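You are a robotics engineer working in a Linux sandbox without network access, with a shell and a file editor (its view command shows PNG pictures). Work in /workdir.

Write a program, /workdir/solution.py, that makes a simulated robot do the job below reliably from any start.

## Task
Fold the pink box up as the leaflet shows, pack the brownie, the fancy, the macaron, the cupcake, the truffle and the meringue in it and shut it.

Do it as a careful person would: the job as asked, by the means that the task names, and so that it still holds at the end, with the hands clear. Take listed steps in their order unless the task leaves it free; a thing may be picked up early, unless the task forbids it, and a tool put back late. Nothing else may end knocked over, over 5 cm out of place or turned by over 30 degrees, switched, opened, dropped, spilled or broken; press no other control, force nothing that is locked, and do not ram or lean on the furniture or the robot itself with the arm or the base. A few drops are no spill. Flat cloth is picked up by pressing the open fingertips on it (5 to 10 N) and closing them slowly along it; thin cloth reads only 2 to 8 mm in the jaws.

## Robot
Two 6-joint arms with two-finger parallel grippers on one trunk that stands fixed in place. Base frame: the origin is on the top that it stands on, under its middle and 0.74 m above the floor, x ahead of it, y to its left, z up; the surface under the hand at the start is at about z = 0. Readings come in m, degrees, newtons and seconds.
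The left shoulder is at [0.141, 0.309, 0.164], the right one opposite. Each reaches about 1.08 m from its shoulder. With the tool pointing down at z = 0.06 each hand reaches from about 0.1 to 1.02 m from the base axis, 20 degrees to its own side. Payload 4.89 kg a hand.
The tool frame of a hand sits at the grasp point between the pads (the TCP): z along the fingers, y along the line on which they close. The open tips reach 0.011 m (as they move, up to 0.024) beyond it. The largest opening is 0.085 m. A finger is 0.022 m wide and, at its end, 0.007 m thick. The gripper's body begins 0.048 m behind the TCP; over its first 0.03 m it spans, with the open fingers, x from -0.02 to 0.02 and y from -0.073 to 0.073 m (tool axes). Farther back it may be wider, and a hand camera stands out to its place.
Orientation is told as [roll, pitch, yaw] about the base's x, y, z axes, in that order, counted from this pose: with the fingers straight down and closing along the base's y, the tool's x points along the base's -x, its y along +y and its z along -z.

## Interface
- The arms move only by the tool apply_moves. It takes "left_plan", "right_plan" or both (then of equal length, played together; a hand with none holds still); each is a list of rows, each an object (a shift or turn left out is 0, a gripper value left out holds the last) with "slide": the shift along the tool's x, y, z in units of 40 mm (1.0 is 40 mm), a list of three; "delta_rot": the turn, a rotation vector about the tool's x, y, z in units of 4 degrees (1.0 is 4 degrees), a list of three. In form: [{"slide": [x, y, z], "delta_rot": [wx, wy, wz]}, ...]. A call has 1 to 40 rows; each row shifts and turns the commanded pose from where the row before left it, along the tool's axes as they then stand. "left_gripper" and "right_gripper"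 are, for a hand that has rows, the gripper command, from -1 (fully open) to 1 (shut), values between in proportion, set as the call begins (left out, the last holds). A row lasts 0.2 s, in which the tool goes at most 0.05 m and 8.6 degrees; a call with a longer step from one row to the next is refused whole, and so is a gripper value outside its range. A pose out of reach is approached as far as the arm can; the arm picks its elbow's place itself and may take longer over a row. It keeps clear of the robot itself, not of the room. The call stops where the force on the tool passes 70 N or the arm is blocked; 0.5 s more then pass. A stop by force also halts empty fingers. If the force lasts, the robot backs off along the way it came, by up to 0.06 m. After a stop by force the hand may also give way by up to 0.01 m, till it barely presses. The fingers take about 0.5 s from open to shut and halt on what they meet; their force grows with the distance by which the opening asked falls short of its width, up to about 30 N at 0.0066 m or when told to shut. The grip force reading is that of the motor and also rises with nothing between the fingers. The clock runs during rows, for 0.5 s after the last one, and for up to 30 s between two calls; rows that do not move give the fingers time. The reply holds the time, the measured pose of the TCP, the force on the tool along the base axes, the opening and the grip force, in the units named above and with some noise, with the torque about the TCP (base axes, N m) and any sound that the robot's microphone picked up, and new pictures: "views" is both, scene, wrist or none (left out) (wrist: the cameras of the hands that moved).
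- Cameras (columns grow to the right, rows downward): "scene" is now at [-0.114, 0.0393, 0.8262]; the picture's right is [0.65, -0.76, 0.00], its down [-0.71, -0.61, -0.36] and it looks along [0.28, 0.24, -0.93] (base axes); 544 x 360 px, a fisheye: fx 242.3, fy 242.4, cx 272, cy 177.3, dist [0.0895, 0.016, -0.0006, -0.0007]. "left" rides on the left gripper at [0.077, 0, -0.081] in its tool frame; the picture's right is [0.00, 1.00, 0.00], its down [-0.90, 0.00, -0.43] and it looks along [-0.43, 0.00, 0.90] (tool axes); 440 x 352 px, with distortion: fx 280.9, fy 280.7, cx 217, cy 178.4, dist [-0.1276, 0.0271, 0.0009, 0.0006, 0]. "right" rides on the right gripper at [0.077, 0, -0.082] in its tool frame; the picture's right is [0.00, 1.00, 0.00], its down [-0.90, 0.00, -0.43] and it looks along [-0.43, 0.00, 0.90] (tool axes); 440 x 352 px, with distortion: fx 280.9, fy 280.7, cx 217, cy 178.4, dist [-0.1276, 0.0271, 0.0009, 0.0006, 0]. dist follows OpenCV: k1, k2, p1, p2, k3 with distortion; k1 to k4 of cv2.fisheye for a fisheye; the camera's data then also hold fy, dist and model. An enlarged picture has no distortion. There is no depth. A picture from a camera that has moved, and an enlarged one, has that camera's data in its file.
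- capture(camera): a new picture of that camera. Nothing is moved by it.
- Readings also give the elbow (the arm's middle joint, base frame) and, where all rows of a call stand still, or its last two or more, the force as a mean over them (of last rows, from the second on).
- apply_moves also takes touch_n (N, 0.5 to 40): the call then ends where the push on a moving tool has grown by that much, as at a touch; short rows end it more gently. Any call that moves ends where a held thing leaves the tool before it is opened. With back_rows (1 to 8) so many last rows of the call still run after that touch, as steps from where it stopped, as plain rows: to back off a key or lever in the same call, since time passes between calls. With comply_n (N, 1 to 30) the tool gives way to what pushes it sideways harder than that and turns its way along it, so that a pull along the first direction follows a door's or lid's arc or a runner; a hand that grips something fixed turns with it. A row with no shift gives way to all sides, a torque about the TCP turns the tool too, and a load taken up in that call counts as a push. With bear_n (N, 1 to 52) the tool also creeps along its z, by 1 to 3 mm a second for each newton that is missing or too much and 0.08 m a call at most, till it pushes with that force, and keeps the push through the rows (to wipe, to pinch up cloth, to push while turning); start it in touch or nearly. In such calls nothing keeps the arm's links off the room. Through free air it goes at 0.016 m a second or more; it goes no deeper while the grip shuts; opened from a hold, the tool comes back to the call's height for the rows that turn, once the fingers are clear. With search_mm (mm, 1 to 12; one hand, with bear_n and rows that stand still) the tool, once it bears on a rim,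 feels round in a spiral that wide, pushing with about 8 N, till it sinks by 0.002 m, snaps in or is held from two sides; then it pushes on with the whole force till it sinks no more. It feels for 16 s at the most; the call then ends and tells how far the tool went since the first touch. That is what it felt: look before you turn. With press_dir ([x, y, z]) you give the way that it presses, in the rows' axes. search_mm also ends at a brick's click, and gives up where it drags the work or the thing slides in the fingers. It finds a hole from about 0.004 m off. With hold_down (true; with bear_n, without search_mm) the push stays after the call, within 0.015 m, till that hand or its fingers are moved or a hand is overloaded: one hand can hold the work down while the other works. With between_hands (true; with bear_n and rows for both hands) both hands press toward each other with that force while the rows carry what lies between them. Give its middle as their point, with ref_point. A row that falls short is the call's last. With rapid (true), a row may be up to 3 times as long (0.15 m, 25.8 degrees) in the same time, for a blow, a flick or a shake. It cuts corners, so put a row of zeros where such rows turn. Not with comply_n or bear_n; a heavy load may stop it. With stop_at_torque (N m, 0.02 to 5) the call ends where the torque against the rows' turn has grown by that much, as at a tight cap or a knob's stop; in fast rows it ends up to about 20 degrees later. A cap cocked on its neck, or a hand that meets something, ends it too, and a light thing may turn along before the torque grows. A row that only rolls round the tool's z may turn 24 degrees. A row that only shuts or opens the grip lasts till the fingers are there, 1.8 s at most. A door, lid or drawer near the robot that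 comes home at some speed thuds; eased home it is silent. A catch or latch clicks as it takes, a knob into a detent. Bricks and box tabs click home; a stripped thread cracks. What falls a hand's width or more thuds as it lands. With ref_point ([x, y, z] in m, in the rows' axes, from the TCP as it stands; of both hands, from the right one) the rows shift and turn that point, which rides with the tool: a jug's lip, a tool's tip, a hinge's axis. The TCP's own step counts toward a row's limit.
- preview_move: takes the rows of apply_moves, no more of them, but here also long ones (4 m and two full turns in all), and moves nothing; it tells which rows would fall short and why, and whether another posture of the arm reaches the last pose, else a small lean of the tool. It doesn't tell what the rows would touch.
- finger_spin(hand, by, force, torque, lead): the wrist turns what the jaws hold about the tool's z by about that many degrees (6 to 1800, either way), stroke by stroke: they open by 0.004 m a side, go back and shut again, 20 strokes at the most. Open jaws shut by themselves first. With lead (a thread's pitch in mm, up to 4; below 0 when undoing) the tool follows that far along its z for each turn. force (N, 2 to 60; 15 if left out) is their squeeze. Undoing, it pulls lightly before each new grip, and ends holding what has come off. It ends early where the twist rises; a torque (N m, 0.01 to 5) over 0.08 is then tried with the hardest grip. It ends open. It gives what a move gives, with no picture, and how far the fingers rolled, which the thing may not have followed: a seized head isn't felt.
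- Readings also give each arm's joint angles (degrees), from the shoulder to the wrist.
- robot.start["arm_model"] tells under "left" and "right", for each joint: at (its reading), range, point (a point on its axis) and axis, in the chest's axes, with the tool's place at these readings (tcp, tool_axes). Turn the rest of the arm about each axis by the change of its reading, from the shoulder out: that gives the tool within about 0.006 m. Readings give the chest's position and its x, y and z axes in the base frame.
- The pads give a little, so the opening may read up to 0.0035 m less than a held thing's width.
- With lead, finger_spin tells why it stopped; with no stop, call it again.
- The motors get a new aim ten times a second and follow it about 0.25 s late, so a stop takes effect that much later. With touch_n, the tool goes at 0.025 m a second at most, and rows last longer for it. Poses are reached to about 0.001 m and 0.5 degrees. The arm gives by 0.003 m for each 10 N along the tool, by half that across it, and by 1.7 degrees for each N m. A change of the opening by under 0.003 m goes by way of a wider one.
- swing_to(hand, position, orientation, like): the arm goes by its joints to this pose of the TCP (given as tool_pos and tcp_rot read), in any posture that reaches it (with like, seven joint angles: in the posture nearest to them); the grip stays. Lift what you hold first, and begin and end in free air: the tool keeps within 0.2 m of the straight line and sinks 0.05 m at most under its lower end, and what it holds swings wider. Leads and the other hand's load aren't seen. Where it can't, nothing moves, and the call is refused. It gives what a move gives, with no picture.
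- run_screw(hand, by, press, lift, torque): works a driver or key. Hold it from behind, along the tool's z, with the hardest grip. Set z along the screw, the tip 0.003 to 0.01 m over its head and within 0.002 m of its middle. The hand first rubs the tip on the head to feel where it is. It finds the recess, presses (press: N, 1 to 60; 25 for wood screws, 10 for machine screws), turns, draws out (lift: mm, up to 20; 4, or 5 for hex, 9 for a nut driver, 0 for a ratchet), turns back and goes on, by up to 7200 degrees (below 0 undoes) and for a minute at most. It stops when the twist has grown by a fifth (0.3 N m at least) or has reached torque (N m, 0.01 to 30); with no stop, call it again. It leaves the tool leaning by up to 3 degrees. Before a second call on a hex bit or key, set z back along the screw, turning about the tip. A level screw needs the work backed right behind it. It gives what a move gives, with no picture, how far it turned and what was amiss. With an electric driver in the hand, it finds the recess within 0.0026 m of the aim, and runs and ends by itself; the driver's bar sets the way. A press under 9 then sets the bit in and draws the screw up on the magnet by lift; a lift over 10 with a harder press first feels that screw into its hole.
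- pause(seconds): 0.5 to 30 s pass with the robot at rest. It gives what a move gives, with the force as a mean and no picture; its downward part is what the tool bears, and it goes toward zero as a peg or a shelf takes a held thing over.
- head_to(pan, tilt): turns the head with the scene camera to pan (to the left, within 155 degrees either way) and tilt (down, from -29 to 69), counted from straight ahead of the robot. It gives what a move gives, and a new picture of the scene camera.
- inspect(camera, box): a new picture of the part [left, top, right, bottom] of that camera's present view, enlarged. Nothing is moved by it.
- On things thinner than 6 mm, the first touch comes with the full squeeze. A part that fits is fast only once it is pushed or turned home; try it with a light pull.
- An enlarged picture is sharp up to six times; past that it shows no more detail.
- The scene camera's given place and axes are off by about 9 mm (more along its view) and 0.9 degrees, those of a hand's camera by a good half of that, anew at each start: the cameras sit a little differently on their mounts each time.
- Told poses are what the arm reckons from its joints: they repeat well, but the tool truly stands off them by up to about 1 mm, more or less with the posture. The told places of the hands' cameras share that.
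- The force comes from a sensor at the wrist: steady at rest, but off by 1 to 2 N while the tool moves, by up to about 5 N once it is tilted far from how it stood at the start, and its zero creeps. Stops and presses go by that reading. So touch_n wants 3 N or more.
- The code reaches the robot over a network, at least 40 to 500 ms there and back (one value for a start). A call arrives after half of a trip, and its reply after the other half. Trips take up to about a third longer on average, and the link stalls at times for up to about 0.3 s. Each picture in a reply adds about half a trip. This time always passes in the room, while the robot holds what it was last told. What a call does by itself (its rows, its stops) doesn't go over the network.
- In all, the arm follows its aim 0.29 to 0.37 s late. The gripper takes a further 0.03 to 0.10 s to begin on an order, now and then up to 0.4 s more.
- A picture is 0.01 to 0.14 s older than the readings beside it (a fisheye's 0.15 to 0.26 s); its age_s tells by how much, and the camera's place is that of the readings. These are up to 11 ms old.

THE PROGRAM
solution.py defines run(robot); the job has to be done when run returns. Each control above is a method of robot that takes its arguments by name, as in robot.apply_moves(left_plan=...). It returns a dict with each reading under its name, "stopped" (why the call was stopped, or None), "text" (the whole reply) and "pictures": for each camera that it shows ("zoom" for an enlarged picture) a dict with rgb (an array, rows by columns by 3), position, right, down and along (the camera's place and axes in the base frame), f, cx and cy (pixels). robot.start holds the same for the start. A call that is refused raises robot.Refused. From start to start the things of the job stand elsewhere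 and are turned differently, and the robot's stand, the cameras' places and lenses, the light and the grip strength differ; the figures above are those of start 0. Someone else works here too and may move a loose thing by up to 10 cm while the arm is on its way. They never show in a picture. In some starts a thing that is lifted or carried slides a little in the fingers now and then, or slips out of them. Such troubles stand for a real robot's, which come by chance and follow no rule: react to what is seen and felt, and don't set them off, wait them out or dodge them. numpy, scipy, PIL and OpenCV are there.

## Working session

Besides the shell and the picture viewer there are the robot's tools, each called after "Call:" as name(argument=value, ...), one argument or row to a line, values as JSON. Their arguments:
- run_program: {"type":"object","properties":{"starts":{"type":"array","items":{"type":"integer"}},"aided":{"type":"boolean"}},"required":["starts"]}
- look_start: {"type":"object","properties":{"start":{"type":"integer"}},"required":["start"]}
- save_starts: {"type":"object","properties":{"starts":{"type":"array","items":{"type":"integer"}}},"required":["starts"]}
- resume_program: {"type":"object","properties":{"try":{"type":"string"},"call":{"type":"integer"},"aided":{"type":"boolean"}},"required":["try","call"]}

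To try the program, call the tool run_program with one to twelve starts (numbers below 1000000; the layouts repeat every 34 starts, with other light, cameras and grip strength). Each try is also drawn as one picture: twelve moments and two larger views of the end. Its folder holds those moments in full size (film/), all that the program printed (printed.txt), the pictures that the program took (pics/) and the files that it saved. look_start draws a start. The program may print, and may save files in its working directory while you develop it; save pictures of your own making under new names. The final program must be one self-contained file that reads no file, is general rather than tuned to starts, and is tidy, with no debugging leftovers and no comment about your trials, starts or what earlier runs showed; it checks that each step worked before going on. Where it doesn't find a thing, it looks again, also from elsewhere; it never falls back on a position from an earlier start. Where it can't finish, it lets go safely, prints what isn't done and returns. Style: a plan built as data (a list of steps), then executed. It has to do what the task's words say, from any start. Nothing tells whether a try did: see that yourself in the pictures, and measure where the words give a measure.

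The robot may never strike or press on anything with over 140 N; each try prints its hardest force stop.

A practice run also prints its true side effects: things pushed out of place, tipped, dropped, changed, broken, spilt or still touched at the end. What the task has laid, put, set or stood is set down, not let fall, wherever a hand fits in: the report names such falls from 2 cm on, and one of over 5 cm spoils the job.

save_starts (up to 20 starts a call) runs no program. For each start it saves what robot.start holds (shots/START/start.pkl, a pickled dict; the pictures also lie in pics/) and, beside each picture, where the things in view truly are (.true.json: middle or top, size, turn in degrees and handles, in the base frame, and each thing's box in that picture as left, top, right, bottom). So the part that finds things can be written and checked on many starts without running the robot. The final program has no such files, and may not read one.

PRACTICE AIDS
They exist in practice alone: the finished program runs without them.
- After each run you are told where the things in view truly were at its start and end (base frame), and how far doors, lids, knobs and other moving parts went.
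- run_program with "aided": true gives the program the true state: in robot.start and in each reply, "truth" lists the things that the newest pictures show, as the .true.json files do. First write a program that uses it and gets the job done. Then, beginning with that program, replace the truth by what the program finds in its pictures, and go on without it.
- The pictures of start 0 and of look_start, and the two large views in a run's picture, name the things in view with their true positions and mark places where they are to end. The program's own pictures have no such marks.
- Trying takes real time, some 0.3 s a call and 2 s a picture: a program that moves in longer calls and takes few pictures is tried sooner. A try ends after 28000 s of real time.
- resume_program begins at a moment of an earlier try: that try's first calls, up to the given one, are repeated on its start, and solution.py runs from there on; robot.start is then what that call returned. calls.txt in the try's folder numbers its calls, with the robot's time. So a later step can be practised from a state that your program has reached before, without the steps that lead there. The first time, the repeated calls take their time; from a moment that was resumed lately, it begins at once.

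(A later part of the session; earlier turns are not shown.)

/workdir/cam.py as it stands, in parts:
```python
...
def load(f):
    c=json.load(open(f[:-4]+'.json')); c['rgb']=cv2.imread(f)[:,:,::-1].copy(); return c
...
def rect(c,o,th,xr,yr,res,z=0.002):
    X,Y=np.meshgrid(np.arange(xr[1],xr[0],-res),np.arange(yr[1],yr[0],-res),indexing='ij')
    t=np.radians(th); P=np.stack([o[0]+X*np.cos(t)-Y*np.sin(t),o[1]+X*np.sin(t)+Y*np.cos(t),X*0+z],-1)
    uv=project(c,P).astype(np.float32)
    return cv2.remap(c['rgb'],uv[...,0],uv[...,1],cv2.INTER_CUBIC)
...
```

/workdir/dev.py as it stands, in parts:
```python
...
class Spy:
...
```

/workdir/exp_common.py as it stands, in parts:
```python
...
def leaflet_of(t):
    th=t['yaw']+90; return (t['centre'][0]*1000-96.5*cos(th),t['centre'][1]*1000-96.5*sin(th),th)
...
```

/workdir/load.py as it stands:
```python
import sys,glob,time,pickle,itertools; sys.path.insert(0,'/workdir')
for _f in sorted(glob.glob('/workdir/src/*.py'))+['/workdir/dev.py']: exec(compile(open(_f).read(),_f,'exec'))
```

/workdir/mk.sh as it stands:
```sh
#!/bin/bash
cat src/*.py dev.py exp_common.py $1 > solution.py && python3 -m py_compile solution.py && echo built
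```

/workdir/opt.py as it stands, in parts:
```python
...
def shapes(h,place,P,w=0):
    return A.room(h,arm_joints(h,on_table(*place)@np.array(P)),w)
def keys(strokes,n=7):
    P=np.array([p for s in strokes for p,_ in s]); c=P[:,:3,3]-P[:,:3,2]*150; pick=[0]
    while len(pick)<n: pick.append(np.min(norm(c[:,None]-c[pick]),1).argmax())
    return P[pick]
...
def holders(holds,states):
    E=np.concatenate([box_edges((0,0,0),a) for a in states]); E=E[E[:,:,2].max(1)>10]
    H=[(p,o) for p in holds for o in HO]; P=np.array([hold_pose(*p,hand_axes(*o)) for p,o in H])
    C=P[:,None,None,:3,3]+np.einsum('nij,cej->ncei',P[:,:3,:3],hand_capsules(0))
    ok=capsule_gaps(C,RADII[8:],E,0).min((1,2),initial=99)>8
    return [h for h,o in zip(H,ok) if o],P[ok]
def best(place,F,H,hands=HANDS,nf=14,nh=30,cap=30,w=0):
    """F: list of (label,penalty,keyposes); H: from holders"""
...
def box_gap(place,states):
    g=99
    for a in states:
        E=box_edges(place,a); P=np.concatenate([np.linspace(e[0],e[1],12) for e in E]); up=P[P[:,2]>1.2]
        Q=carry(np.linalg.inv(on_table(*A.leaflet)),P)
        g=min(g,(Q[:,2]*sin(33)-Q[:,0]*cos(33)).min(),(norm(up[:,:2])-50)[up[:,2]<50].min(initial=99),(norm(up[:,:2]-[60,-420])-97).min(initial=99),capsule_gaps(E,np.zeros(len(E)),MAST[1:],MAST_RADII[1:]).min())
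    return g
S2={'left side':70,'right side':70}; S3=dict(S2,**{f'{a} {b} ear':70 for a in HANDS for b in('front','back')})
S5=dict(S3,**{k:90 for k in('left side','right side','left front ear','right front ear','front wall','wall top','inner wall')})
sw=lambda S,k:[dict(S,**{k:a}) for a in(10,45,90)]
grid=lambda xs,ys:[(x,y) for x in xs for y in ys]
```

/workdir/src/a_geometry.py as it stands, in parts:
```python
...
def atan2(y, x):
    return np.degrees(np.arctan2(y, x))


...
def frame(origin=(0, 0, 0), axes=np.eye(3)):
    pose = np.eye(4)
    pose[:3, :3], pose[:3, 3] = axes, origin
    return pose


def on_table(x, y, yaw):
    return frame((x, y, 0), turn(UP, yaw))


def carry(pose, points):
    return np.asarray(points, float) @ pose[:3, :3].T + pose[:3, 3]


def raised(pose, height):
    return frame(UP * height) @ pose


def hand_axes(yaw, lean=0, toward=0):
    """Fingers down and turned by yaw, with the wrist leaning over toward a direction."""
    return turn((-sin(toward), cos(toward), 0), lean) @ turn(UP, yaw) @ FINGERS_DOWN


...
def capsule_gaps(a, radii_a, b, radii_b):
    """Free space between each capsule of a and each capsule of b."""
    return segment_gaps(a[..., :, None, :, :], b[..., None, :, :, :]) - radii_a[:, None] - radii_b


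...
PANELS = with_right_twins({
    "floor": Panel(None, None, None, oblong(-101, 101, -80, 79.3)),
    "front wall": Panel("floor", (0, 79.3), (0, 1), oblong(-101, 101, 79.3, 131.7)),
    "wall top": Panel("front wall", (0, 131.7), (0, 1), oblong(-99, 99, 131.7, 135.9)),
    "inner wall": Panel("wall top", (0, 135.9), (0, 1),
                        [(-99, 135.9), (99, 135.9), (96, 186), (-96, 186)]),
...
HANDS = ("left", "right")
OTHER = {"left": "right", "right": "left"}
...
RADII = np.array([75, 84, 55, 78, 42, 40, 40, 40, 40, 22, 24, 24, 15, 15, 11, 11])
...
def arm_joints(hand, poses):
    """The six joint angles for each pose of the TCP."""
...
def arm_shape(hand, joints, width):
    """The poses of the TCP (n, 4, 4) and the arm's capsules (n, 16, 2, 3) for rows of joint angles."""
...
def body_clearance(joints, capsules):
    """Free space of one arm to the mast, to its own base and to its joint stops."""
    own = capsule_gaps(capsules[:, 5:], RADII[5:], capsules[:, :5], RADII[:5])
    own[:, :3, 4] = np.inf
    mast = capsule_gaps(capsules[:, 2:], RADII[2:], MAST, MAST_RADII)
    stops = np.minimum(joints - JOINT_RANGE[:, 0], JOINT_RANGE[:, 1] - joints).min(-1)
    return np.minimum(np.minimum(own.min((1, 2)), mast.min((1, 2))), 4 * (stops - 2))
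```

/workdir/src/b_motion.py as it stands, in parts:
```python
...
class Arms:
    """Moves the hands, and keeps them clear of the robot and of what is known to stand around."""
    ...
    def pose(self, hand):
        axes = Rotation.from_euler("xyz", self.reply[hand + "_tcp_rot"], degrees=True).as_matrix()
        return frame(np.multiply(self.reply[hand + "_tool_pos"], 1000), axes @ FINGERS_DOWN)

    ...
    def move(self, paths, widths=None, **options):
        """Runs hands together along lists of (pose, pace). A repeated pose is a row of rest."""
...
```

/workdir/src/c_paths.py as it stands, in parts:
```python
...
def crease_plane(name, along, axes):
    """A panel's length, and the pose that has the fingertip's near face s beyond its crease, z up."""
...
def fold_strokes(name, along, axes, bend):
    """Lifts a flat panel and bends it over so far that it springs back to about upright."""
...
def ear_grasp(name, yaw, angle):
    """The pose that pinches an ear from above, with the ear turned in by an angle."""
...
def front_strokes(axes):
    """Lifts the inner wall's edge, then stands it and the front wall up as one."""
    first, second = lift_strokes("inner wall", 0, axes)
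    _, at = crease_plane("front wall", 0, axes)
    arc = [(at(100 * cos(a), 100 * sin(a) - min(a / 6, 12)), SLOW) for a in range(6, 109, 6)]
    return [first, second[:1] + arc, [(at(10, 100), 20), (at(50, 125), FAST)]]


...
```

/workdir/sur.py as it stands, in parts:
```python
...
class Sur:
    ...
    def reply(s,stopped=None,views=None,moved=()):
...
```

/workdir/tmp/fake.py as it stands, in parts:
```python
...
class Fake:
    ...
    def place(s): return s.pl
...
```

```bash
cd /workdir; cat > e4.py <<'E'
def run(robot):
    R=Spy(robot); A=Arms(R); A.leaflet=(349,-258,-14); R.capture(camera='scene')
    B=on_table(*R.place()); f='right'
    _,at=crease_plane('right side',20,hand_axes(0))
    for s,z in ((58.5,12),(58.5,2),(58.5,-1.2),(56,-1.2),(53.5,-1.2),(51,-1.2),(48.5,-1.2),(46.5,-1.2),(46.3,4),(45.8,8)):
        A.move({f:[(B@at(s,z),32)]}); print('   ',s,z,A.pose(f)[:3,3]-A.aim[f][:3,3])
        if z==12: R.capture(camera='right')
E
./mk.sh e4.py; cat > tmp/chk.py <<'E'
from fake import *
D=sum([pickle.load(open(f'sc{k}.pkl','rb')) for k in (0,1)],[]); print(len(D))
for n in ('left lid wing','right lid wing','lid flap'):
    d={pl:(min(r[1] if len(r)>1 else -99,gb+8),r) for m,pl,gb,r in D if m==n}
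    sc={pl:np.mean([min(30,d.get((pl[0]+a,pl[1]+b,pl[2]+c),(0,))[0]) for a,b,c in ((0,0,0),(0,0,0),(15,0,0),(-15,0,0),(0,15,0),(0,-15,0))]) for pl in d}
    print(n)
    for pl in sorted(sc,key=lambda p:-sc[p])[:6]: print('  ',pl,round(sc[pl]),round(d[pl][0]),d[pl][1][2:])
E
cd tmp; python3 chk.py
```

```text
built
595
left lid wing
   (135, -190, -122) 13 13 ('right', (24, 0), (0, -185), (270, 45, 90))
   (120, -190, -122) 13 13 ('right', (24, 0), (0, -185), (270, 45, 90))
   (105, -190, -114) 13 13 ('right', (24, 180), (0, -185), (270, 45, 90))
   (105, -190, -122) 12 13 ('right', (24, 0), (0, -185), (270, 45, 90))
   (105, -175, -114) 12 13 ('right', (24, 0), (0, -185), (270, 45, 90))
   (120, -205, -122) 12 15 ('right', (24, 180), (-35, -185), (90, 45, 90))
right lid wing
   (105, -145, -60) 30 32 ('right', (24, 0), (35, -200), (270, 45, 90))
   (105, -130, -60) 28 32 ('right', (24, 0), (35, -200), (270, 45, 90))
   (120, -145, -60) 28 30 ('right', (24, 0), (35, -200), (270, 45, 90))
   (105, -160, -60) 27 28 ('right', (24, 0), (35, -200), (270, 45, 90))
   (120, -130, -60) 26 28 ('right', (24, 0), (35, -200), (270, 45, 90))
   (120, -115, -52) 25 29 ('right', (24, 0), (35, -200), (270, 45, 90))
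lid flap
   (135, -175, -90) 30 38 ('right', (0, 90), (-15, -150), (135, 30, 90))
   (150, -175, -90) 30 40 ('right', (0, 90), (-15, -150), (135, 30, 90))
   (150, -160, -90) 30 41 ('right', (0, 90), (-15, -150), (135, 30, 90))
   (120, -175, -98) 30 34 ('right', (0, 90), (-15, -175), (270, 45, 90))
   (135, -160, -98) 30 37 ('right', (0, 90), (0, -175), (270, 45, 90))
   (135, -175, -98) 30 30 ('right', (0, 90), (15, -150), (270, 30, 120))
```

Call:
resume_program(
  try="runs/034_start3",
  call=11,
  aided=true,
)

```text
start 3: the program ran to its end; ended at 51 s after 12 calls; force stops 0; side effects: cake box is still touched; cake box right side is still touched; picture: runs/035_start3/film.png
truly, at the start (base frame, m): pink box middle [0.152, -0.25, 0.001], turned 178.0 degrees; brownie middle [0.348, 0.095, 0.011], turned -62.0 degrees; pink box inside top [0.152, -0.251, 0.002], turned 178.0 degrees; fancy middle [0.019, 0.157, 0.012], turned -146.0 degrees; macaron middle [0.381, 0.004, 0.012], turned 34.0 degrees; cupcake middle [0.42, 0.401, 0.018], turned -161.0 degrees; meringue middle [0.462, 0.159, 0.016], turned -152.0 degrees; leaflet middle [0.443, -0.281, 0.133], turned -104.0 degrees; plug middle [0.25, 0.34, 0.014], turned -168.0 degrees; pink box left front ear middle [0.283, -0.149, 0.001], turned to -0.0 degrees (shut 90.0, open 0.0); pink box left side middle [0.279, -0.255, 0.001], turned to 0.0 degrees (shut 90.0, open 0.0)
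truly, at the end (base frame, m): pink box middle [0.08, -0.189, 0.001], turned -171.0 degrees; brownie middle [0.348, 0.095, 0.011], turned -62.0 degrees; pink box inside top [0.081, -0.19, 0.002], turned -171.0 degrees; fancy middle [0.019, 0.157, 0.012], turned -146.0 degrees; macaron middle [0.381, 0.004, 0.012], turned 34.0 degrees; cupcake middle [0.42, 0.401, 0.018], turned -161.0 degrees; meringue middle [0.462, 0.159, 0.016], turned -152.0 degrees; pink box left side middle [0.179, -0.173, 0.027], turned to 93.2 degrees (shut 90.0, open 0.0); pink box right side middle [-0.045, -0.208, 0.005], turned to 9.1 degrees (shut 90.0, open 0.0); pink box right front ear middle [-0.061, -0.103, 0.005], turned to 0.0 degrees (shut 90.0, open 0.0); pink box left front ear middle [0.183, -0.072, 0.028], turned to -40.6 degrees (shut 90.0, open 0.0); pink box front wall middle [0.064, -0.084, 0.001], turned to 0.0 degrees (shut 90.0, open 0.0); pink box back wall middle [0.097, -0.293, 0.001], turned to 0.1 degrees (shut 90.0, open 0.0); pink box right back ear middle [-0.028, -0.312, 0.005], turned to 0.1 degrees (shut 90.0, open 0.0); pink box wall top middle [0.06, -0.056, 0.001], turned to -0.0 degrees (shut 90.0, open 0.0); pink box inner wall middle [0.056, -0.028, 0.001], turned to -0.0 degrees (shut 90.0, open 0.0)
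truly, parts that move: pink box left front ear turns from 90 (shut) to 0 (open) degrees: -0 at the start, -76.6 to -0 on the way, -40.6 at the end; pink box left side turns from 90 (shut) to 0 (open) degrees: 0 at the start, 0 to 163 on the way, 93.2 at the end; pink box front wall turns from 90 (shut) to 0 (open) degrees: 0 at the start, 0 to 0 on the way, 0 at the end; pink box wall top turns from 90 (shut) to 0 (open) degrees: -0 at the start, -0 to -0 on the way, -0 at the end; pink box inner wall turns from 90 (shut) to 0 (open) degrees: -0 at the start, -0 to -0 on the way, -0 at the end; pink box left back ear turns from 90 (shut) to 0 (open) degrees: 0 at the start, -78.3 to 0 on the way, -41.8 at the end; pink box back wall turns from 90 (shut) to 0 (open) degrees: -0 at the start, -0.1 to 0.2 on the way, 0.1 at the end; pink box right front ear turns from 90 (shut) to 0 (open) degrees: 0 at the start, 0 to 0 on the way, 0 at the end
42 L o0 F[-3,4,17] R2 o0 F[0,0,0] B[ 78. -188. 9.] t0 ls=93 lfe=-41
    58.5 12 [ 0.3 -0.3  1.1]
43 L o0 F[-3,4,17] R1 o0 F[0,0,0] B[ 78. -188. 9.] t0 ls=93 lfe=-41
    58.5 2 [ 0.  -0.5  0.5]
44 L o0 F[-2,3,17] R1 o0 F[0,0,0] B[ 78. -188. 9.] t0 ls=93 lfe=-41
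    58.5 -1.2 [-0.2  0.2  0.8]
45 L o0 F[-3,3,16] R1 o0 F[-2,-1,3] B[ 78. -188. 9.] t0 ls=93 lfe=-41
    56 -1.2 [-1.   0.   0.8]
46 L o0 F[-3,3,16] R1 o0 F[-2,-1,4] B[ 78. -188. 9.] t0 ls=93 lfe=-41
    53.5 -1.2 [-1.3 -0.2  0.9]
47 L o0 F[-2,3,16] R1 o0 F[-4,-2,4] B[ 78. -188. 9.] t0 ls=93 lfe=-41
    51 -1.2 [-0.9 -0.2  0.7]
48 L o0 F[1,2,15] R1 o0 F[-9,-2,3] B[ 79. -188. 9.] t0 ls=93 lfe=-41
    48.5 -1.2 [-2.4 -0.1  1. ]
49 L o0 F[4,2,15] R1 o0 F[-12,-2,3] B[ 80. -188. 9.] t0 ls=93 lfe=-41
    46.5 -1.2 [-2.9 -0.5  0.9]
50 L o0 F[5,2,14] R1 o0 F[-9,0,-1] B[ 80. -188. 9.] t0 ls=93 rs=5 lfe=-41
    46.3 4 [-2.9 -0.2 -0.1]
51 L o0 F[4,1,14] R1 o0 F[-9,-1,0] B[ 80. -189. 9.] t0 ls=93 rs=9 lfe=-41
    45.8 8 [-2.7 -0.3 -0. ]
```

```bash
cd /workdir; cat > e4.py <<'E'
def run(robot):
    R=Spy(robot); A=Arms(R); A.leaflet=(349,-258,-14); R.capture(camera='scene')
    B=on_table(*R.place()); f='right'
    S=[(B@p,v) for p,v in fold_strokes('right side',20,hand_axes(0),168)[0]]
    for n in (3,3,5,5,5):
        try: A.move({f:S[:n]})
        except Trouble as e: print(A.reply['text'][:900])
        print(A.pose(f)[:3,3]-S[n-1][0][:3,3]); R.quiet=True
        A.move({f:[(raised(S[2][0],2),9),S[1],S[0]]}); R.quiet=False
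E
./mk.sh e4.py; python3 -c "
import cv2; i=cv2.imread('runs/034_start3/film.png'); h=i.shape[0]; cv2.imwrite('tmp/m.png',i[int(h*.6):])"
```

```text
built
```

Call:
resume_program(
  try="runs/034_start3",
  call=11,
  aided=true,
)

```text
start 3: the program ran to its end; ended at 61 s after 11 calls; force stops 0; side effects: cake box is still touched; picture: runs/036_start3/film.png
truly, at the start (base frame, m): pink box middle [0.152, -0.25, 0.001], turned 178.0 degrees; brownie middle [0.348, 0.095, 0.011], turned -62.0 degrees; pink box inside top [0.152, -0.251, 0.002], turned 178.0 degrees; fancy middle [0.019, 0.157, 0.012], turned -146.0 degrees; macaron middle [0.381, 0.004, 0.012], turned 34.0 degrees; cupcake middle [0.42, 0.401, 0.018], turned -161.0 degrees; meringue middle [0.462, 0.159, 0.016], turned -152.0 degrees; leaflet middle [0.443, -0.281, 0.133], turned -104.0 degrees; plug middle [0.25, 0.34, 0.014], turned -168.0 degrees; pink box left front ear middle [0.283, -0.149, 0.001], turned to -0.0 degrees (shut 90.0, open 0.0); pink box left side middle [0.279, -0.255, 0.001], turned to 0.0 degrees (shut 90.0, open 0.0)
truly, at the end (base frame, m): pink box middle [0.08, -0.189, 0.001], turned -171.0 degrees; brownie middle [0.348, 0.095, 0.011], turned -62.0 degrees; pink box inside top [0.081, -0.19, 0.002], turned -171.0 degrees; fancy middle [0.019, 0.157, 0.012], turned -146.0 degrees; macaron middle [0.381, 0.004, 0.012], turned 34.0 degrees; pink box left side middle [0.179, -0.173, 0.027], turned to 93.1 degrees (shut 90.0, open 0.0); pink box right side middle [-0.045, -0.208, 0.001], turned to 0.0 degrees (shut 90.0, open 0.0); pink box left front ear middle [0.182, -0.072, 0.028], turned to -40.6 degrees (shut 90.0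, open 0.0); pink box left back ear middle [0.212, -0.267, 0.028], turned to -41.8 degrees (shut 90.0, open 0.0); pink box front wall middle [0.064, -0.084, 0.001], turned to 0.0 degrees (shut 90.0, open 0.0); pink box back wall middle [0.096, -0.293, 0.001], turned to 0.1 degrees (shut 90.0, open 0.0); pink box right front ear middle [-0.061, -0.103, 0.001], turned to 0.0 degrees (shut 90.0, open 0.0); pink box wall top middle [0.06, -0.056, 0.001], turned to -0.0 degrees (shut 90.0, open 0.0); pink box right back ear middle [-0.029, -0.312, 0.001], turned to 0.1 degrees (shut 90.0, open 0.0); pink box inner wall middle [0.056, -0.029, 0.001], turned to -0.0 degrees (shut 90.0, open 0.0); pink box lid middle [0.112, -0.394, 0.001], turned to -0.1 degrees (shut 90.0, open 0.0)
truly, parts that move: pink box left front ear turns from 90 (shut) to 0 (open) degrees: -0 at the start, -40.6 to -0 on the way, -40.6 at the end; pink box left side turns from 90 (shut) to 0 (open) degrees: 0 at the start, 0 to 93.2 on the way, 93.1 at the end; pink box right side turns from 90 (shut) to 0 (open) degrees: 0.1 at the start, -0 to 0.1 on the way, 0 at the end; pink box left back ear turns from 90 (shut) to 0 (open) degrees: -41.8 at the start, -41.8 to -41.8 on the way, -41.8 at the end; pink box front wall turns from 90 (shut) to 0 (open) degrees: 0 at the start, 0 to 0 on the way, 0 at the end; pink box back wall turns from 90 (shut) to 0 (open) degrees: 0.1 at the start, 0.1 to 0.1 on the way, 0.1 at the end; pink box right front ear turns from 90 (shut) to 0 (open) degrees: 0 at the start, 0 to 0 on the way, 0 at the end; pink box wall top turns from 90 (shut) to 0 (open) degrees: -0 at the start, -0 to -0 on the way, -0 at the end
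43 L o0 F[-2,3,16] R5 o0 F[0,0,2] B[ 78. -188. 9.] t0 ls=93 lfe=-41 lbe=-42
[-0.7 -0.1  0.9]
46 L o0 F[-2,3,16] R5 o0 F[0,0,2] B[ 78. -188. 9.] t0 ls=93 lfe=-41 lbe=-42
[-0.7 -0.2  0.8]
50 L o0 F[4,1,13] R9 o0 F[-10,-1,3] B[ 80. -189. 9.] t0 ls=93 lfe=-41 lbe=-42
[-2.7  0.   1.1]
54 L o0 F[4,2,14] R9 o0 F[-11,-2,3] B[ 80. -189. 9.] t0 ls=93 lfe=-41 lbe=-42
[-2.8  0.   0.8]
59 L o0 F[4,0,14] R9 o0 F[-9,-3,4] B[ 80. -189. 9.] t0 ls=93 lfe=-41 lbe=-42
[-3.  -0.2  1. ]
```

View /workdir/tmp/m.png

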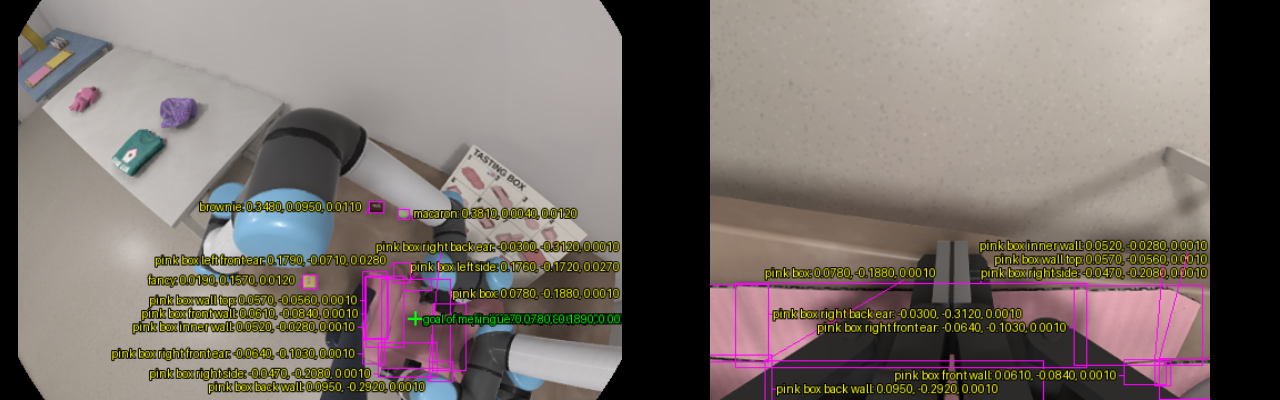

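```bash
cd /workdir; cat > tmp/edge.py <<'E'
import sys; sys.path.insert(0,'/workdir')
import cam,cv2,glob,numpy as np
ims=[]
for s in (0,1,2,3,4,5,6,7,8,9,11,13,15,17,21,23):
    c=cam.load(glob.glob(f'shots/{s}/pics/*scene.png')[0]); xr,yr=(-.25,.1),(-.4,.6)
    im=cam.rect(c,(0,0),0,xr,yr,.003,0)[:,:,::-1].copy(); im[int(.2/.003),::6]=(0,0,255); im[int(.25/.003),::12]=(0,255,255); cv2.putText(im,str(s),(3,110),0,.5,(0,0,0)); ims.append(im)
cv2.imwrite('tmp/m.png',np.vstack([np.hstack(ims[i:i+4]) for i in range(0,16,4)]))
E
python3 tmp/edge.py
python3 - <<'E'
s=open('/workdir/src/a_geometry.py').read()
s=s.replace("return np.minimum(np.minimum(own.min((1, 2)), mast.min((1, 2))), 4 * (stops - 2))","return np.minimum.reduce([own.min((1, 2)) + 8, mast.min((1, 2)) + 14, 4 * stops])")
open('/workdir/src/a_geometry.py','w').write(s)
E
cat > tmp/sc.py <<'E'
import sys; sys.path.insert(0,'/workdir')
from opt import *
def fo(name,alongs):
    a0=atan2(*PANELS[name].outward[::-1])
    return [((al,int(a0+y)%360),0,keys(fold_strokes(name,al,hand_axes(a0+y),168),5)) for al in alongs for y in (0,180)]
S1={'left side':92,'left front ear':-40,'left back ear':-40}; S2=dict(S1,**{k.replace('left','right'):v for k,v in S1.items()}); S3={k:90 for k in S2}
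G=list(itertools.product(range(50,156,15),range(-245,-149,15),range(-42,31,8)))
rs=roll_strokes
T={'left side':(fo('left side',(0,)),holders(grid((-70,-45,-20),(0,)),sw({},'left side')),{}),
   'right side':(fo('right side',(15,)),holders(grid((60,40,15),(10,)),sw(S1,'right side')),S1),
   'front wall':([((a,b),0,keys(front_strokes(hand_axes(a))+[rs(b)[0],rs(b)[1][:2]],7)) for a in (90,270) for b in (0,180)],holders(grid((-20,0,20),(-50,-20)),[S3]),S3)}
PARK={'right':frame((-250,-260,300),hand_axes(110)),'left':frame((380,330,330),hand_axes(-45))}
k=int(sys.argv[1]); out=[]
for i,pl in enumerate(G):
    if i%2!=k: continue
    for n,(F,H,S) in T.items():
        gb=box_gap(pl,sw(S,n))
        if gb>3: out.append((n,pl,gb,best(pl,F,H,nh=20)))
    for n in S2:
        if 'ear' in n:
            r=[]
            for h in HANDS:
                CO=arm_shape(OTHER[h],arm_joints(OTHER[h],PARK[OTHER[h]]),0)[1]
                for y in (90,270):
                    g,C=shapes(h,pl,[ear_grasp(n,y,a) for a in (-25,10,45,85,125,165)]+[raised(ear_grasp(n,y,a),35) for a in (-25,95)],10)
                    r.append((0,min(g.min(),shapes(h,pl,[ear_grasp(n,y,-25)],50)[0][0],capsule_gaps(C,RADII,CO,RADII).min()),h,y))
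            out.append((n,pl,box_gap(pl,[S2]),max(r,key=lambda q:q[1])))
pickle.dump(out,open(f'/workdir/tmp/sa{k}.pkl','wb'))
E
time (OMP_NUM_THREADS=1 python3 tmp/sc.py 0 & OMP_NUM_THREADS=1 python3 tmp/sc.py 1; wait)
cat > tmp/maps.py <<'E'
import pickle,sys,numpy as np
D=sum([pickle.load(open(f'/workdir/tmp/{sys.argv[1]}{k}.pkl','rb')) for k in (0,1)],[])
for n in dict.fromkeys(d[0] for d in D):
    d={pl:(r[1] if len(r)>1 else -99,gb,r) for m,pl,gb,r in D if m==n}; xs,ys,ts=[sorted({p[i] for p in d}) for i in range(3)]
    print(n,'x rows',xs[::-1],'y cols',ys[-1],'..',ys[0],'th',ts)
    def ch(p):
        if p not in d or d[p][1]<3: return '#'
        g,_,r=d[p]
        return '.' if g<12 else '+' if g<20 else r[2][0] if g<28 else r[2][0].upper()
    for x in xs[::-1]: print(' '.join(''.join(ch((x,y,t)) for y in ys[::-1]) for t in ts))
E
python3 tmp/maps.py sa
```

```text
left front ear x rows [155, 140, 125, 110, 95, 80, 65, 50] y cols -155 .. -245 th [-42, -34, -26, -18, -10, -2, 6, 14, 22, 30]
####### ####### ####### ####### ####### ####### ####### ####### ####### #######
####### ####### ####### ####### ####### ####### ####### ####### ####### #######
####### ####### ####### ####### ####### ##++++# ####### ####### ####### #######
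####### ####### ####### ####### ###rlll ##LLLLL ####### ####### ####### #######
####### ####### #####ll ####rll ###RLLL #LLLLLL RRLLLL# ####### ####### #######
####### ####### ####### ####LLL ##LLLLL RLLLLLL LRLLLLL ####### ####### #######
####### ####### ####### ####LL# #LLLLLL RLLLLLL RLLLLLL +.+rLL# ####### #######
####### ####### ####### ###L### RRLLLLL RRLLLLL RRRLLLL ++..rRL ####### #######
left back ear x rows [155, 140, 125, 110, 95, 80, 65, 50] y cols -155 .. -245 th [-42, -34, -26, -18, -10, -2, 6, 14, 22, 30]
####### ####### ####### ####### ####### ####### ####### ####### ####### #######
####### ####### ####### ####### ####### ####### ####### ####### ####### #######
####### ####### ####### ####### ####### ##lll+# ####### ####### ####### #######
####### ####### ####### ####### ###.... ##l+... ####### ####### ####### #######
####### ####### #####.. ####... ###.... #l+.... +.....# ####### ####### #######
####### ####### ####### ####... ##..... ++..... ....... ####### ####### #######
####### ####### ####### ####..# #...... +...... ....... +...+.# ####### #######
####### ####### ####### ###.### ....... ....... ....... .+++... ####### #######
right front ear x rows [155, 140, 125, 110, 95, 80, 65, 50] y cols -155 .. -245 th [-42, -34, -26, -18, -10, -2, 6, 14, 22, 30]
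####### ####### ####### ####### ####### ####### ####### ####### ####### #######
####### ####### ####### ####### ####### ####### ####### ####### ####### #######
####### ####### ####### ####### ####### ##..rr# ####### ####### ####### #######
####### ####### ####### ####### ###..rr ##..rrr ####### ####### ####### #######
####### ####### #####rR ####.+R ###..rr #...rrr ...+Rr# ####### ####### #######
####### ####### ####### ####..r ##...rr ....rRr ...+Rrr ####### ####### #######
####### ####### ####### ####..# #...+RR ....rRr ..+rRrr .+RRRr# ####### #######
####### ####### ####### ###.### .....rR ....rRR ..rRRRr .+RRRrr ####### #######
right back ear x rows [155, 140, 125, 110, 95, 80, 65, 50] y cols -155 .. -245 th [-42, -34, -26, -18, -10, -2, 6, 14, 22, 30]
####### ####### ####### ####### ####### ####### ####### ####### ####### #######
####### ####### ####### ####### ####### ####### ####### ####### ####### #######
####### ####### ####### ####### ####### ##....# ####### ####### ####### #######
####### ####### ####### ####### ###.... ##..... ####### ####### ####### #######
####### ####### #####.. ####... ###.... #...... ......# ####### ####### #######
####### ####### ####### ####... ##+.... L+..... ....... ####### ####### #######
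####### ####### ####### ####+.# #Ll.... Ll..... +...... ......# ####### #######
####### ####### ####### ###L### lLL+... Ll+.... l...... ....... ####### #######
right side x rows [110, 95, 80, 65, 50] y cols -155 .. -245 th [-26, -18, -10, -2, 6, 14]
####### ####### ####+.# ###+### ####### #######
#####+. #####+. ####+.. ###++## ##r#### #######
####### #####+. ####+.. ###++.# #Rr#### #######
####### #####+# ####++. ##Rr+.. RRr+### Rr#####
####### ####### ###rr+. #RRr+.. RRr++.. RRr####
left side x rows [125, 110, 95, 80, 65, 50] y cols -155 .. -245 th [-26, -18, -10, -2, 6, 14]
####### ####### ####### ....... ####### #######
####### ####### ....... ....... ####### #######
####### lll.### +++++++ +++++++ +++++++ #######
l###### +LL#### LLL.LL# LLLLLLL +LLLLL. #######
L###### LL##### Llll### LLLLLLL lLLLLLL LLLLLLL
####### L###### LLL#### LLLLL## LLLLLLL LLLLLLL
front wall x rows [155, 140, 125, 110, 95, 80, 65, 50] y cols -155 .. -245 th [-42, -34, -26, -18, -10, -2, 6, 14]
####### ####### ####### ####### LLLl++. ####### ####### #######
####### ####### ####### lLlll+. L#lll+. ####l+# ####### #######
####### ####### ####### Llllll+ ###l++. #####.# ####### #######
####### ####### LLLLlll ###lll+ #####+. ####### ####### #######
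####### LLlLl## #LllLl# ####lll ######+ ####### #####.# #######
LLLL### #LLLL## ####ll# ####### ####### ######. #####.# #######
#LL#### ###L### ####l## ####### ####### ######. ####### #####.#
##l#### ####### ####### ####### ####### ####### ######. #######
real	0m49.517s
user	1m29.009s
sys	0m6.786s
```

View /workdir/tmp/m.png

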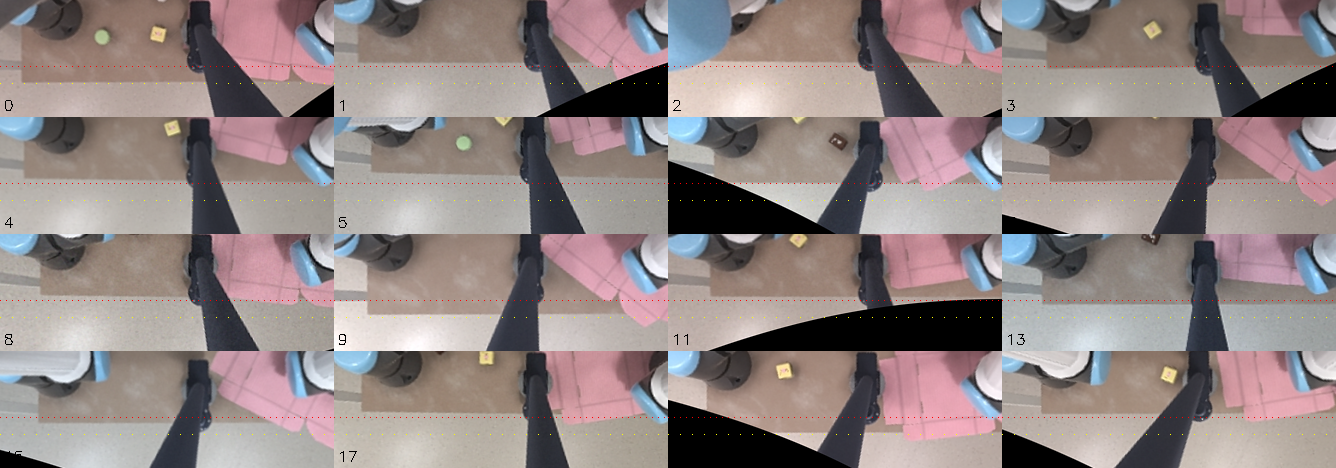

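```bash
cd /workdir; cat > tmp/chk.py <<'E'
from fake import *
import json,cam
for s in range(24):
    fs=glob.glob(f'../shots/{s}/pics/*.true.json'); T={}
    if not fs: continue
    for f in fs:
        for t in json.load(open(f)): T[t['name']]=t
    c=cam.load(glob.glob(f'../shots/{s}/pics/*scene.png')[0]); im=cam.rect(c,(0,0),0,(-.2,-.04),(.09,.13),.002,0).astype(float).mean((1,2)); e=-40-2*np.argmax(im[4:]-im[:-4])-4
    L=np.array(leaflet_of(T['leaflet'])) if 'leaflet' in T else np.zeros(3); b=T['pink box']
    print(s,'edge',e,'leaf',L.round(),'x@-100,-300',[round(L[0]-(y-L[1])*np.tan(np.radians(L[2]))) for y in (-100,-300)],'box',np.array([b['centre'][0]*1000,b['centre'][1]*1000,b['yaw']%360-180]).round())
E
cd tmp; python3 chk.py
```

```text
Traceback (most recent call last):
  File "/workdir/tmp/chk.py", line 7, in <module>
    for t in json.load(open(f)): T[t['name']]=t
                                   ~^^^^^^^^
TypeError: string indices must be integers, not 'str'
```

```bash
cd /workdir/tmp && sed -i "s/for t in json.load(open(f)):/for t in json.load(open(f))['things']:/" chk.py && python3 chk.py
```

```text
0 edge -144 leaf [ 295. -165.    7.] x@-100,-300 [287, 312] box [  28. -153.   -9.]
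1 edge -86 leaf [ 333. -228.    5.] x@-100,-300 [322, 339] box [  87. -188.  -38.]
2 edge -84 leaf [ 321. -315.  -15.] x@-100,-300 [378, 325] box [  78. -175.  -13.]
3 edge -100 leaf [ 349. -258.  -14.] x@-100,-300 [389, 339] box [ 152. -250.   -2.]
4 edge -88 leaf [ 344. -117.    0.] x@-100,-300 [344, 344] box [ 136. -165.  -14.]
5 edge -72 leaf [ 386. -289.   -8.] x@-100,-300 [413, 385] box [ 153. -220.   17.]
6 edge -96 leaf [ 339. -215.   -4.] x@-100,-300 [347, 333] box [  76. -219.   26.]
7 edge -88 leaf [ 334. -178.   -6.] x@-100,-300 [342, 321] box [  91. -235.  -36.]
8 edge -86 leaf [ 351. -258.   11.] x@-100,-300 [320, 359] box [  54. -177.   -7.]
9 edge -138 leaf [ 309. -227.    3.] x@-100,-300 [302, 312] box [  92. -216.  -38.]
10 edge -76 leaf [ 324. -300.    0.] x@-100,-300 [324, 324] box [  72. -180.   10.]
11 edge -86 leaf [ 370. -193.    6.] x@-100,-300 [360, 381] box [ 102. -176.    9.]
12 edge -134 leaf [ 287. -257.   -6.] x@-100,-300 [304, 283] box [  53. -201.  -37.]
13 edge -110 leaf [ 375. -107.    1.] x@-100,-300 [374, 378] box [ 126. -188.   -5.]
14 edge -70 leaf [373. -35.  12.] x@-100,-300 [386, 429] box [ 166. -167.   26.]
15 edge -114 leaf [ 383. -199.    4.] x@-100,-300 [376, 390] box [  71. -240.  -27.]
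16 edge -94 leaf [ 394. -141.   -7.] x@-100,-300 [399, 375] box [ 115. -203.    1.]
17 edge -86 leaf [ 314. -245.   -2.] x@-100,-300 [319, 312] box [  47. -198.   10.]
18 edge -90 leaf [ 350. -244.    7.] x@-100,-300 [333, 357] box [  92. -182.    8.]
19 edge -146 leaf [ 330. -255.    6.] x@-100,-300 [314, 335] box [  73. -235.   26.]
21 edge -80 leaf [ 368. -306.   10.] x@-100,-300 [332, 367] box [  -2. -228.    6.]
22 edge -44 leaf [ 361. -345.    2.] x@-100,-300 [352, 359] box [ 169. -246.  -11.]
23 edge -136 leaf [ 381. -314.    7.] x@-100,-300 [355, 380] box [  52. -246.    9.]
```

```bash
cd /workdir; python3 - <<'E'
s=open('tmp/sc.py').read()
s=s.replace("k=int(sys.argv[1])","A.leaflet=(320,-200,0); k=int(sys.argv[1])").replace("range(50,156,15),range(-245,-149,15),range(-42,31,8)","range(65,156,15),range(-245,-134,15),range(-34,23,8)")
s=s.replace("(-25,10,45,85,125,165)","(-25,10,45,85,125,165 if 'front' in n else 148)").replace("if gb>3: out","if gb>3 and 'left' not in n: out")
open('tmp/sc.py','w').write(s)
E
(OMP_NUM_THREADS=1 python3 tmp/sc.py 0 & OMP_NUM_THREADS=1 python3 tmp/sc.py 1; wait); python3 tmp/maps.py sa
```

```text
left front ear x rows [155, 140, 125, 110, 95, 80, 65] y cols -140 .. -245 th [-34, -26, -18, -10, -2, 6, 14, 22]
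######## ######## ######## ###++++# ###LR### ######## ######## ########
######## ++++++++ ####rlrl ####RLRR ###LLL## ##LR#### ######## ########
llrllrrl RLLRLRRL #####LLL ####RRLL ###LLLL# #LRRL### ######## ########
LLLLL### #####LLL #####LLL ####LLLL ###LLLLL #RLLLL## LLL##### ########
######## ######Ll #####LLL ####LLLL ##LLLLLL LRRLLLL# LRRL#### ########
######## ######## #####LLL ###LLLLL #RLLLLLL RLRLLLLL lrrRR### ...#####
######## ######## #####LL# ##LLLLLL RRLLLLLL RRLLLLLL ++.+rLL# ...+####
left back ear x rows [155, 140, 125, 110, 95, 80, 65] y cols -140 .. -245 th [-34, -26, -18, -10, -2, 6, 14, 22]
######## ######## ######## ###....# ###..### ######## ######## ########
######## ........ ####.... ####.... ###...## ##lL#### ######## ########
........ +....... #####... ####.... ###....# #LLLL### ######## ########
.....### #####... #####... ####.... ###..... #LLLLL## LLL##### ########
######## ######.. #####... ####.... ##++.... LLLLl+.# LLLL#### ########
######## ######## #####... ###..... #++..... LLLl+... LLLLL### LLL#####
######## ######## #####..# ##...... +l+..... LLL+.... LLLLl+.# LLLL####
right front ear x rows [155, 140, 125, 110, 95, 80, 65] y cols -140 .. -245 th [-34, -26, -18, -10, -2, 6, 14, 22]
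######## ######## ######## ###.rRR# ###.r### ######## ######## ########
######## .....lRL ####.rRR ####+rRr ###.+r## ##.+#### ######## ########
......rL .....+RR #####rRR ####.+Rr ###..rr# #..+r### ######## ########
.....### #####.rR #####+rR ####..rr ###..rrr #...rr## ...##### ########
######## ######rR #####.+R ####..rr ##...rrr ....+Rr# ...r#### ########
######## ######## #####..r ###...rr #....rRr ....+Rrr ..+RR### .+r#####
######## ######## #####..# ##...+RR .....rRr ...+rRrr ..+RRRr# .+RR####
right back ear x rows [155, 140, 125, 110, 95, 80, 65] y cols -140 .. -245 th [-34, -26, -18, -10, -2, 6, 14, 22]
######## ######## ######## ###....# ###..### ######## ######## ########
######## +LLL+... ####.... ####.... ###...## ##..#### ######## ########
r+lLLl.. .+LL+... #####... ####.... ###....# #....### ######## ########
RrrLL### #####... #####... ####.... ###..... #.....## ...##### ########
######## ######.. #####... ####.... ##...... +......# ....#### ########
######## ######## #####... ###+.... #L+..... l....... .....### ...#####
######## ######## #####+.# ##Ll.... lLl..... L+...... .......# ....####
right side x rows [155, 140, 125, 110, 95, 80, 65] y cols -140 .. -245 th [-34, -26, -18, -10, -2, 6, 14, 22]
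######## ######## ######## ####r### ######## ######## ######## ########
######## ###rRr+. #####++# ######## ######## ######## ######## ########
###.+r++ #####r+. #####++. #####+## ######## ######## ######## ########
######## ######+. ######+. #####+.# ####+### ######## ######## ########
######## ######+. ######+. #####+.. ####++## ###r#### #R###### ########
######## ######## ######+. #####+.. ####++.# ##Rr#### RRr##### Rr######
######## ######## ######+# #####++. ###Rr+.. #RRr+### RRr##### Rr######
front wall x rows [155, 140, 125, 110, 95, 80, 65] y cols -140 .. -245 th [-34, -26, -18, -10, -2, 6, 14]
######## LLLLLlll LLLLLl+. LLLLLL+. ###LLl+# ######## ########
LLLLlLll LLLLLlll LLLLll+. LL#LLl+. #####l+# ######.# ########
LLLLlLll LLLLLlll LLlLlll+ ####l++. ######.# ######.# ########
LLLLlll# #LLLLlll ####lll+ ######+. ######## ######.# ########
#LLlLl## ##LllLl# #####lll #######+ ######## ######.# ########
##LLLL## #####ll# ######## ######## #######. ######.# ######.#
####L### #####l## ######## ######## #######. ######## ######.#
```

```bash
cd /workdir && cp tmp/sc.py tmp/sa.py && cat > tmp/sc.py <<'E'
import sys; sys.path.insert(0,'/workdir')
from opt import *
def fo(name,alongs):
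    a0=atan2(*PANELS[name].outward[::-1])
    return [((al,int(a0+y)%360),0,keys(fold_strokes(name,al,hand_axes(a0+y),168),5)) for al in alongs for y in (0,180)]
W={'right lid wing':92}
T={'right lid wing':(fo('right lid wing',(-24,)),holders(grid((110,85,60,35),(-248,)),[S5]),(-135,-248),itertools.product(range(75,166,15),range(-220,-99,15),range(-78,-41,6))),
   'left lid wing':(fo('left lid wing',(-24,)),holders(grid((-70,-50,-30),(-248,)),[dict(S5,**W)]),(135,-248),itertools.product(range(75,166,15),range(-250,-129,15),range(-138,-101,6))),
   'lid flap':(fo('lid flap',(0,)),holders(grid((-10,0,10),(-150,-175)),[dict(S5,**{'left lid wing':92,'right lid wing':92})]),(0,-322),itertools.product(range(75,166,15),range(-250,-129,15),range(-126,-59,6)))}
k=int(sys.argv[1]); out=[]
for n,(F,H,tip,G) in T.items():
    for i,pl in enumerate(G):
        if i%2!=k: continue
        gb=box_gap(pl,sw(S5,n)); B=on_table(*pl); ok=carry(B,[(*h[0],0) for h in H[0]])[:,0]>-58
        if carry(B,(*tip,0))[0]>-158 or not ok.any(): out.append((n,pl,-1,(0,))); continue
        out.append((n,pl,gb,best(pl,F,([h for h,o in zip(H[0],ok) if o],H[1][ok]),nh=40) if gb>3 else (0,)))
pickle.dump(out,open(f'/workdir/tmp/sc{k}.pkl','wb'))
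E
(OMP_NUM_THREADS=1 python3 tmp/sc.py 0 & OMP_NUM_THREADS=1 python3 tmp/sc.py 1; wait); python3 tmp/maps.py sc
```

```text
right lid wing x rows [165, 150, 135, 120, 105, 90, 75] y cols -100 .. -220 th [-78, -72, -66, -60, -54, -48, -42]
######### ######### ######### ######### ######### ######### #########
######### ######### ######### ######### ######### ######### #########
######### ######### ######### ######### ######### ######### #########
######### ######### ######### #......## .+......# ######### #########
######### ######### ######### .......## +......## rr+.....# r++.....#
######### ######### ######### ######### .......## R+.....## r.......#
######### ######### ######### ######### ######### .......## r##....##
left lid wing x rows [165, 150, 135, 120, 105, 90, 75] y cols -130 .. -250 th [-138, -132, -126, -120, -114, -108, -102]
######### ######### ######### ######### ######### ######### #########
######### ######### ######### ######### ######### ######### #########
######### ######### ######### ######### ######### ######### #########
######### ######### +r+...### ######### ######### ######### #########
.....#### ++r..#### RRr++#### ######### ######### ######### #########
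+r++.#### RRRr.#### ######### ######### ######### ######### #########
#RRr+#### ######### ######### ######### ######### ######### #########
lid flap x rows [165, 150, 135, 120, 105, 90, 75] y cols -130 .. -250 th [-126, -120, -114, -108, -102, -96, -90, -84, -78, -72, -66, -60]
######### ######### ######### ######### ######### ######### ######### ######### ######### ######### ######### #########
######### ######### ######### ######### .rRRRRR## RRRRRRR## RRRRRR### RRRRRr### RRRr++### ######### ######### #########
######### ######### ....+rR## ..+RRRR## rRRRRRR## RRRRRRR## RRRRRR### RRRRRR### RRRRr+### Rrr++#### r+....### #########
######### ......+## ...+rRR## +rrRRRR## rRRRRRR## RRRRRRR## #RRRRR### #RRRRR### #RRRRr### RRrr+#### rr+..#### +....####
######### .+...+### +.+rRRR## .++RRRR## #.rRRRR## ##RRRRR## ##RRRR### #RRRRR### #RRRRR### RRRrr#### Rrr++#### ++...####
#.+..#### #l..rr### #..rRR### ##+RRR### ##++++r## ######### ######### ######### #RRRrr### RRRRR#### RRrr+#### r++..####
#ll+.#### ##..+#### ##....### ######### ######### ######### ######### ######### ######### ######### rRRRr#### rrr++####
```

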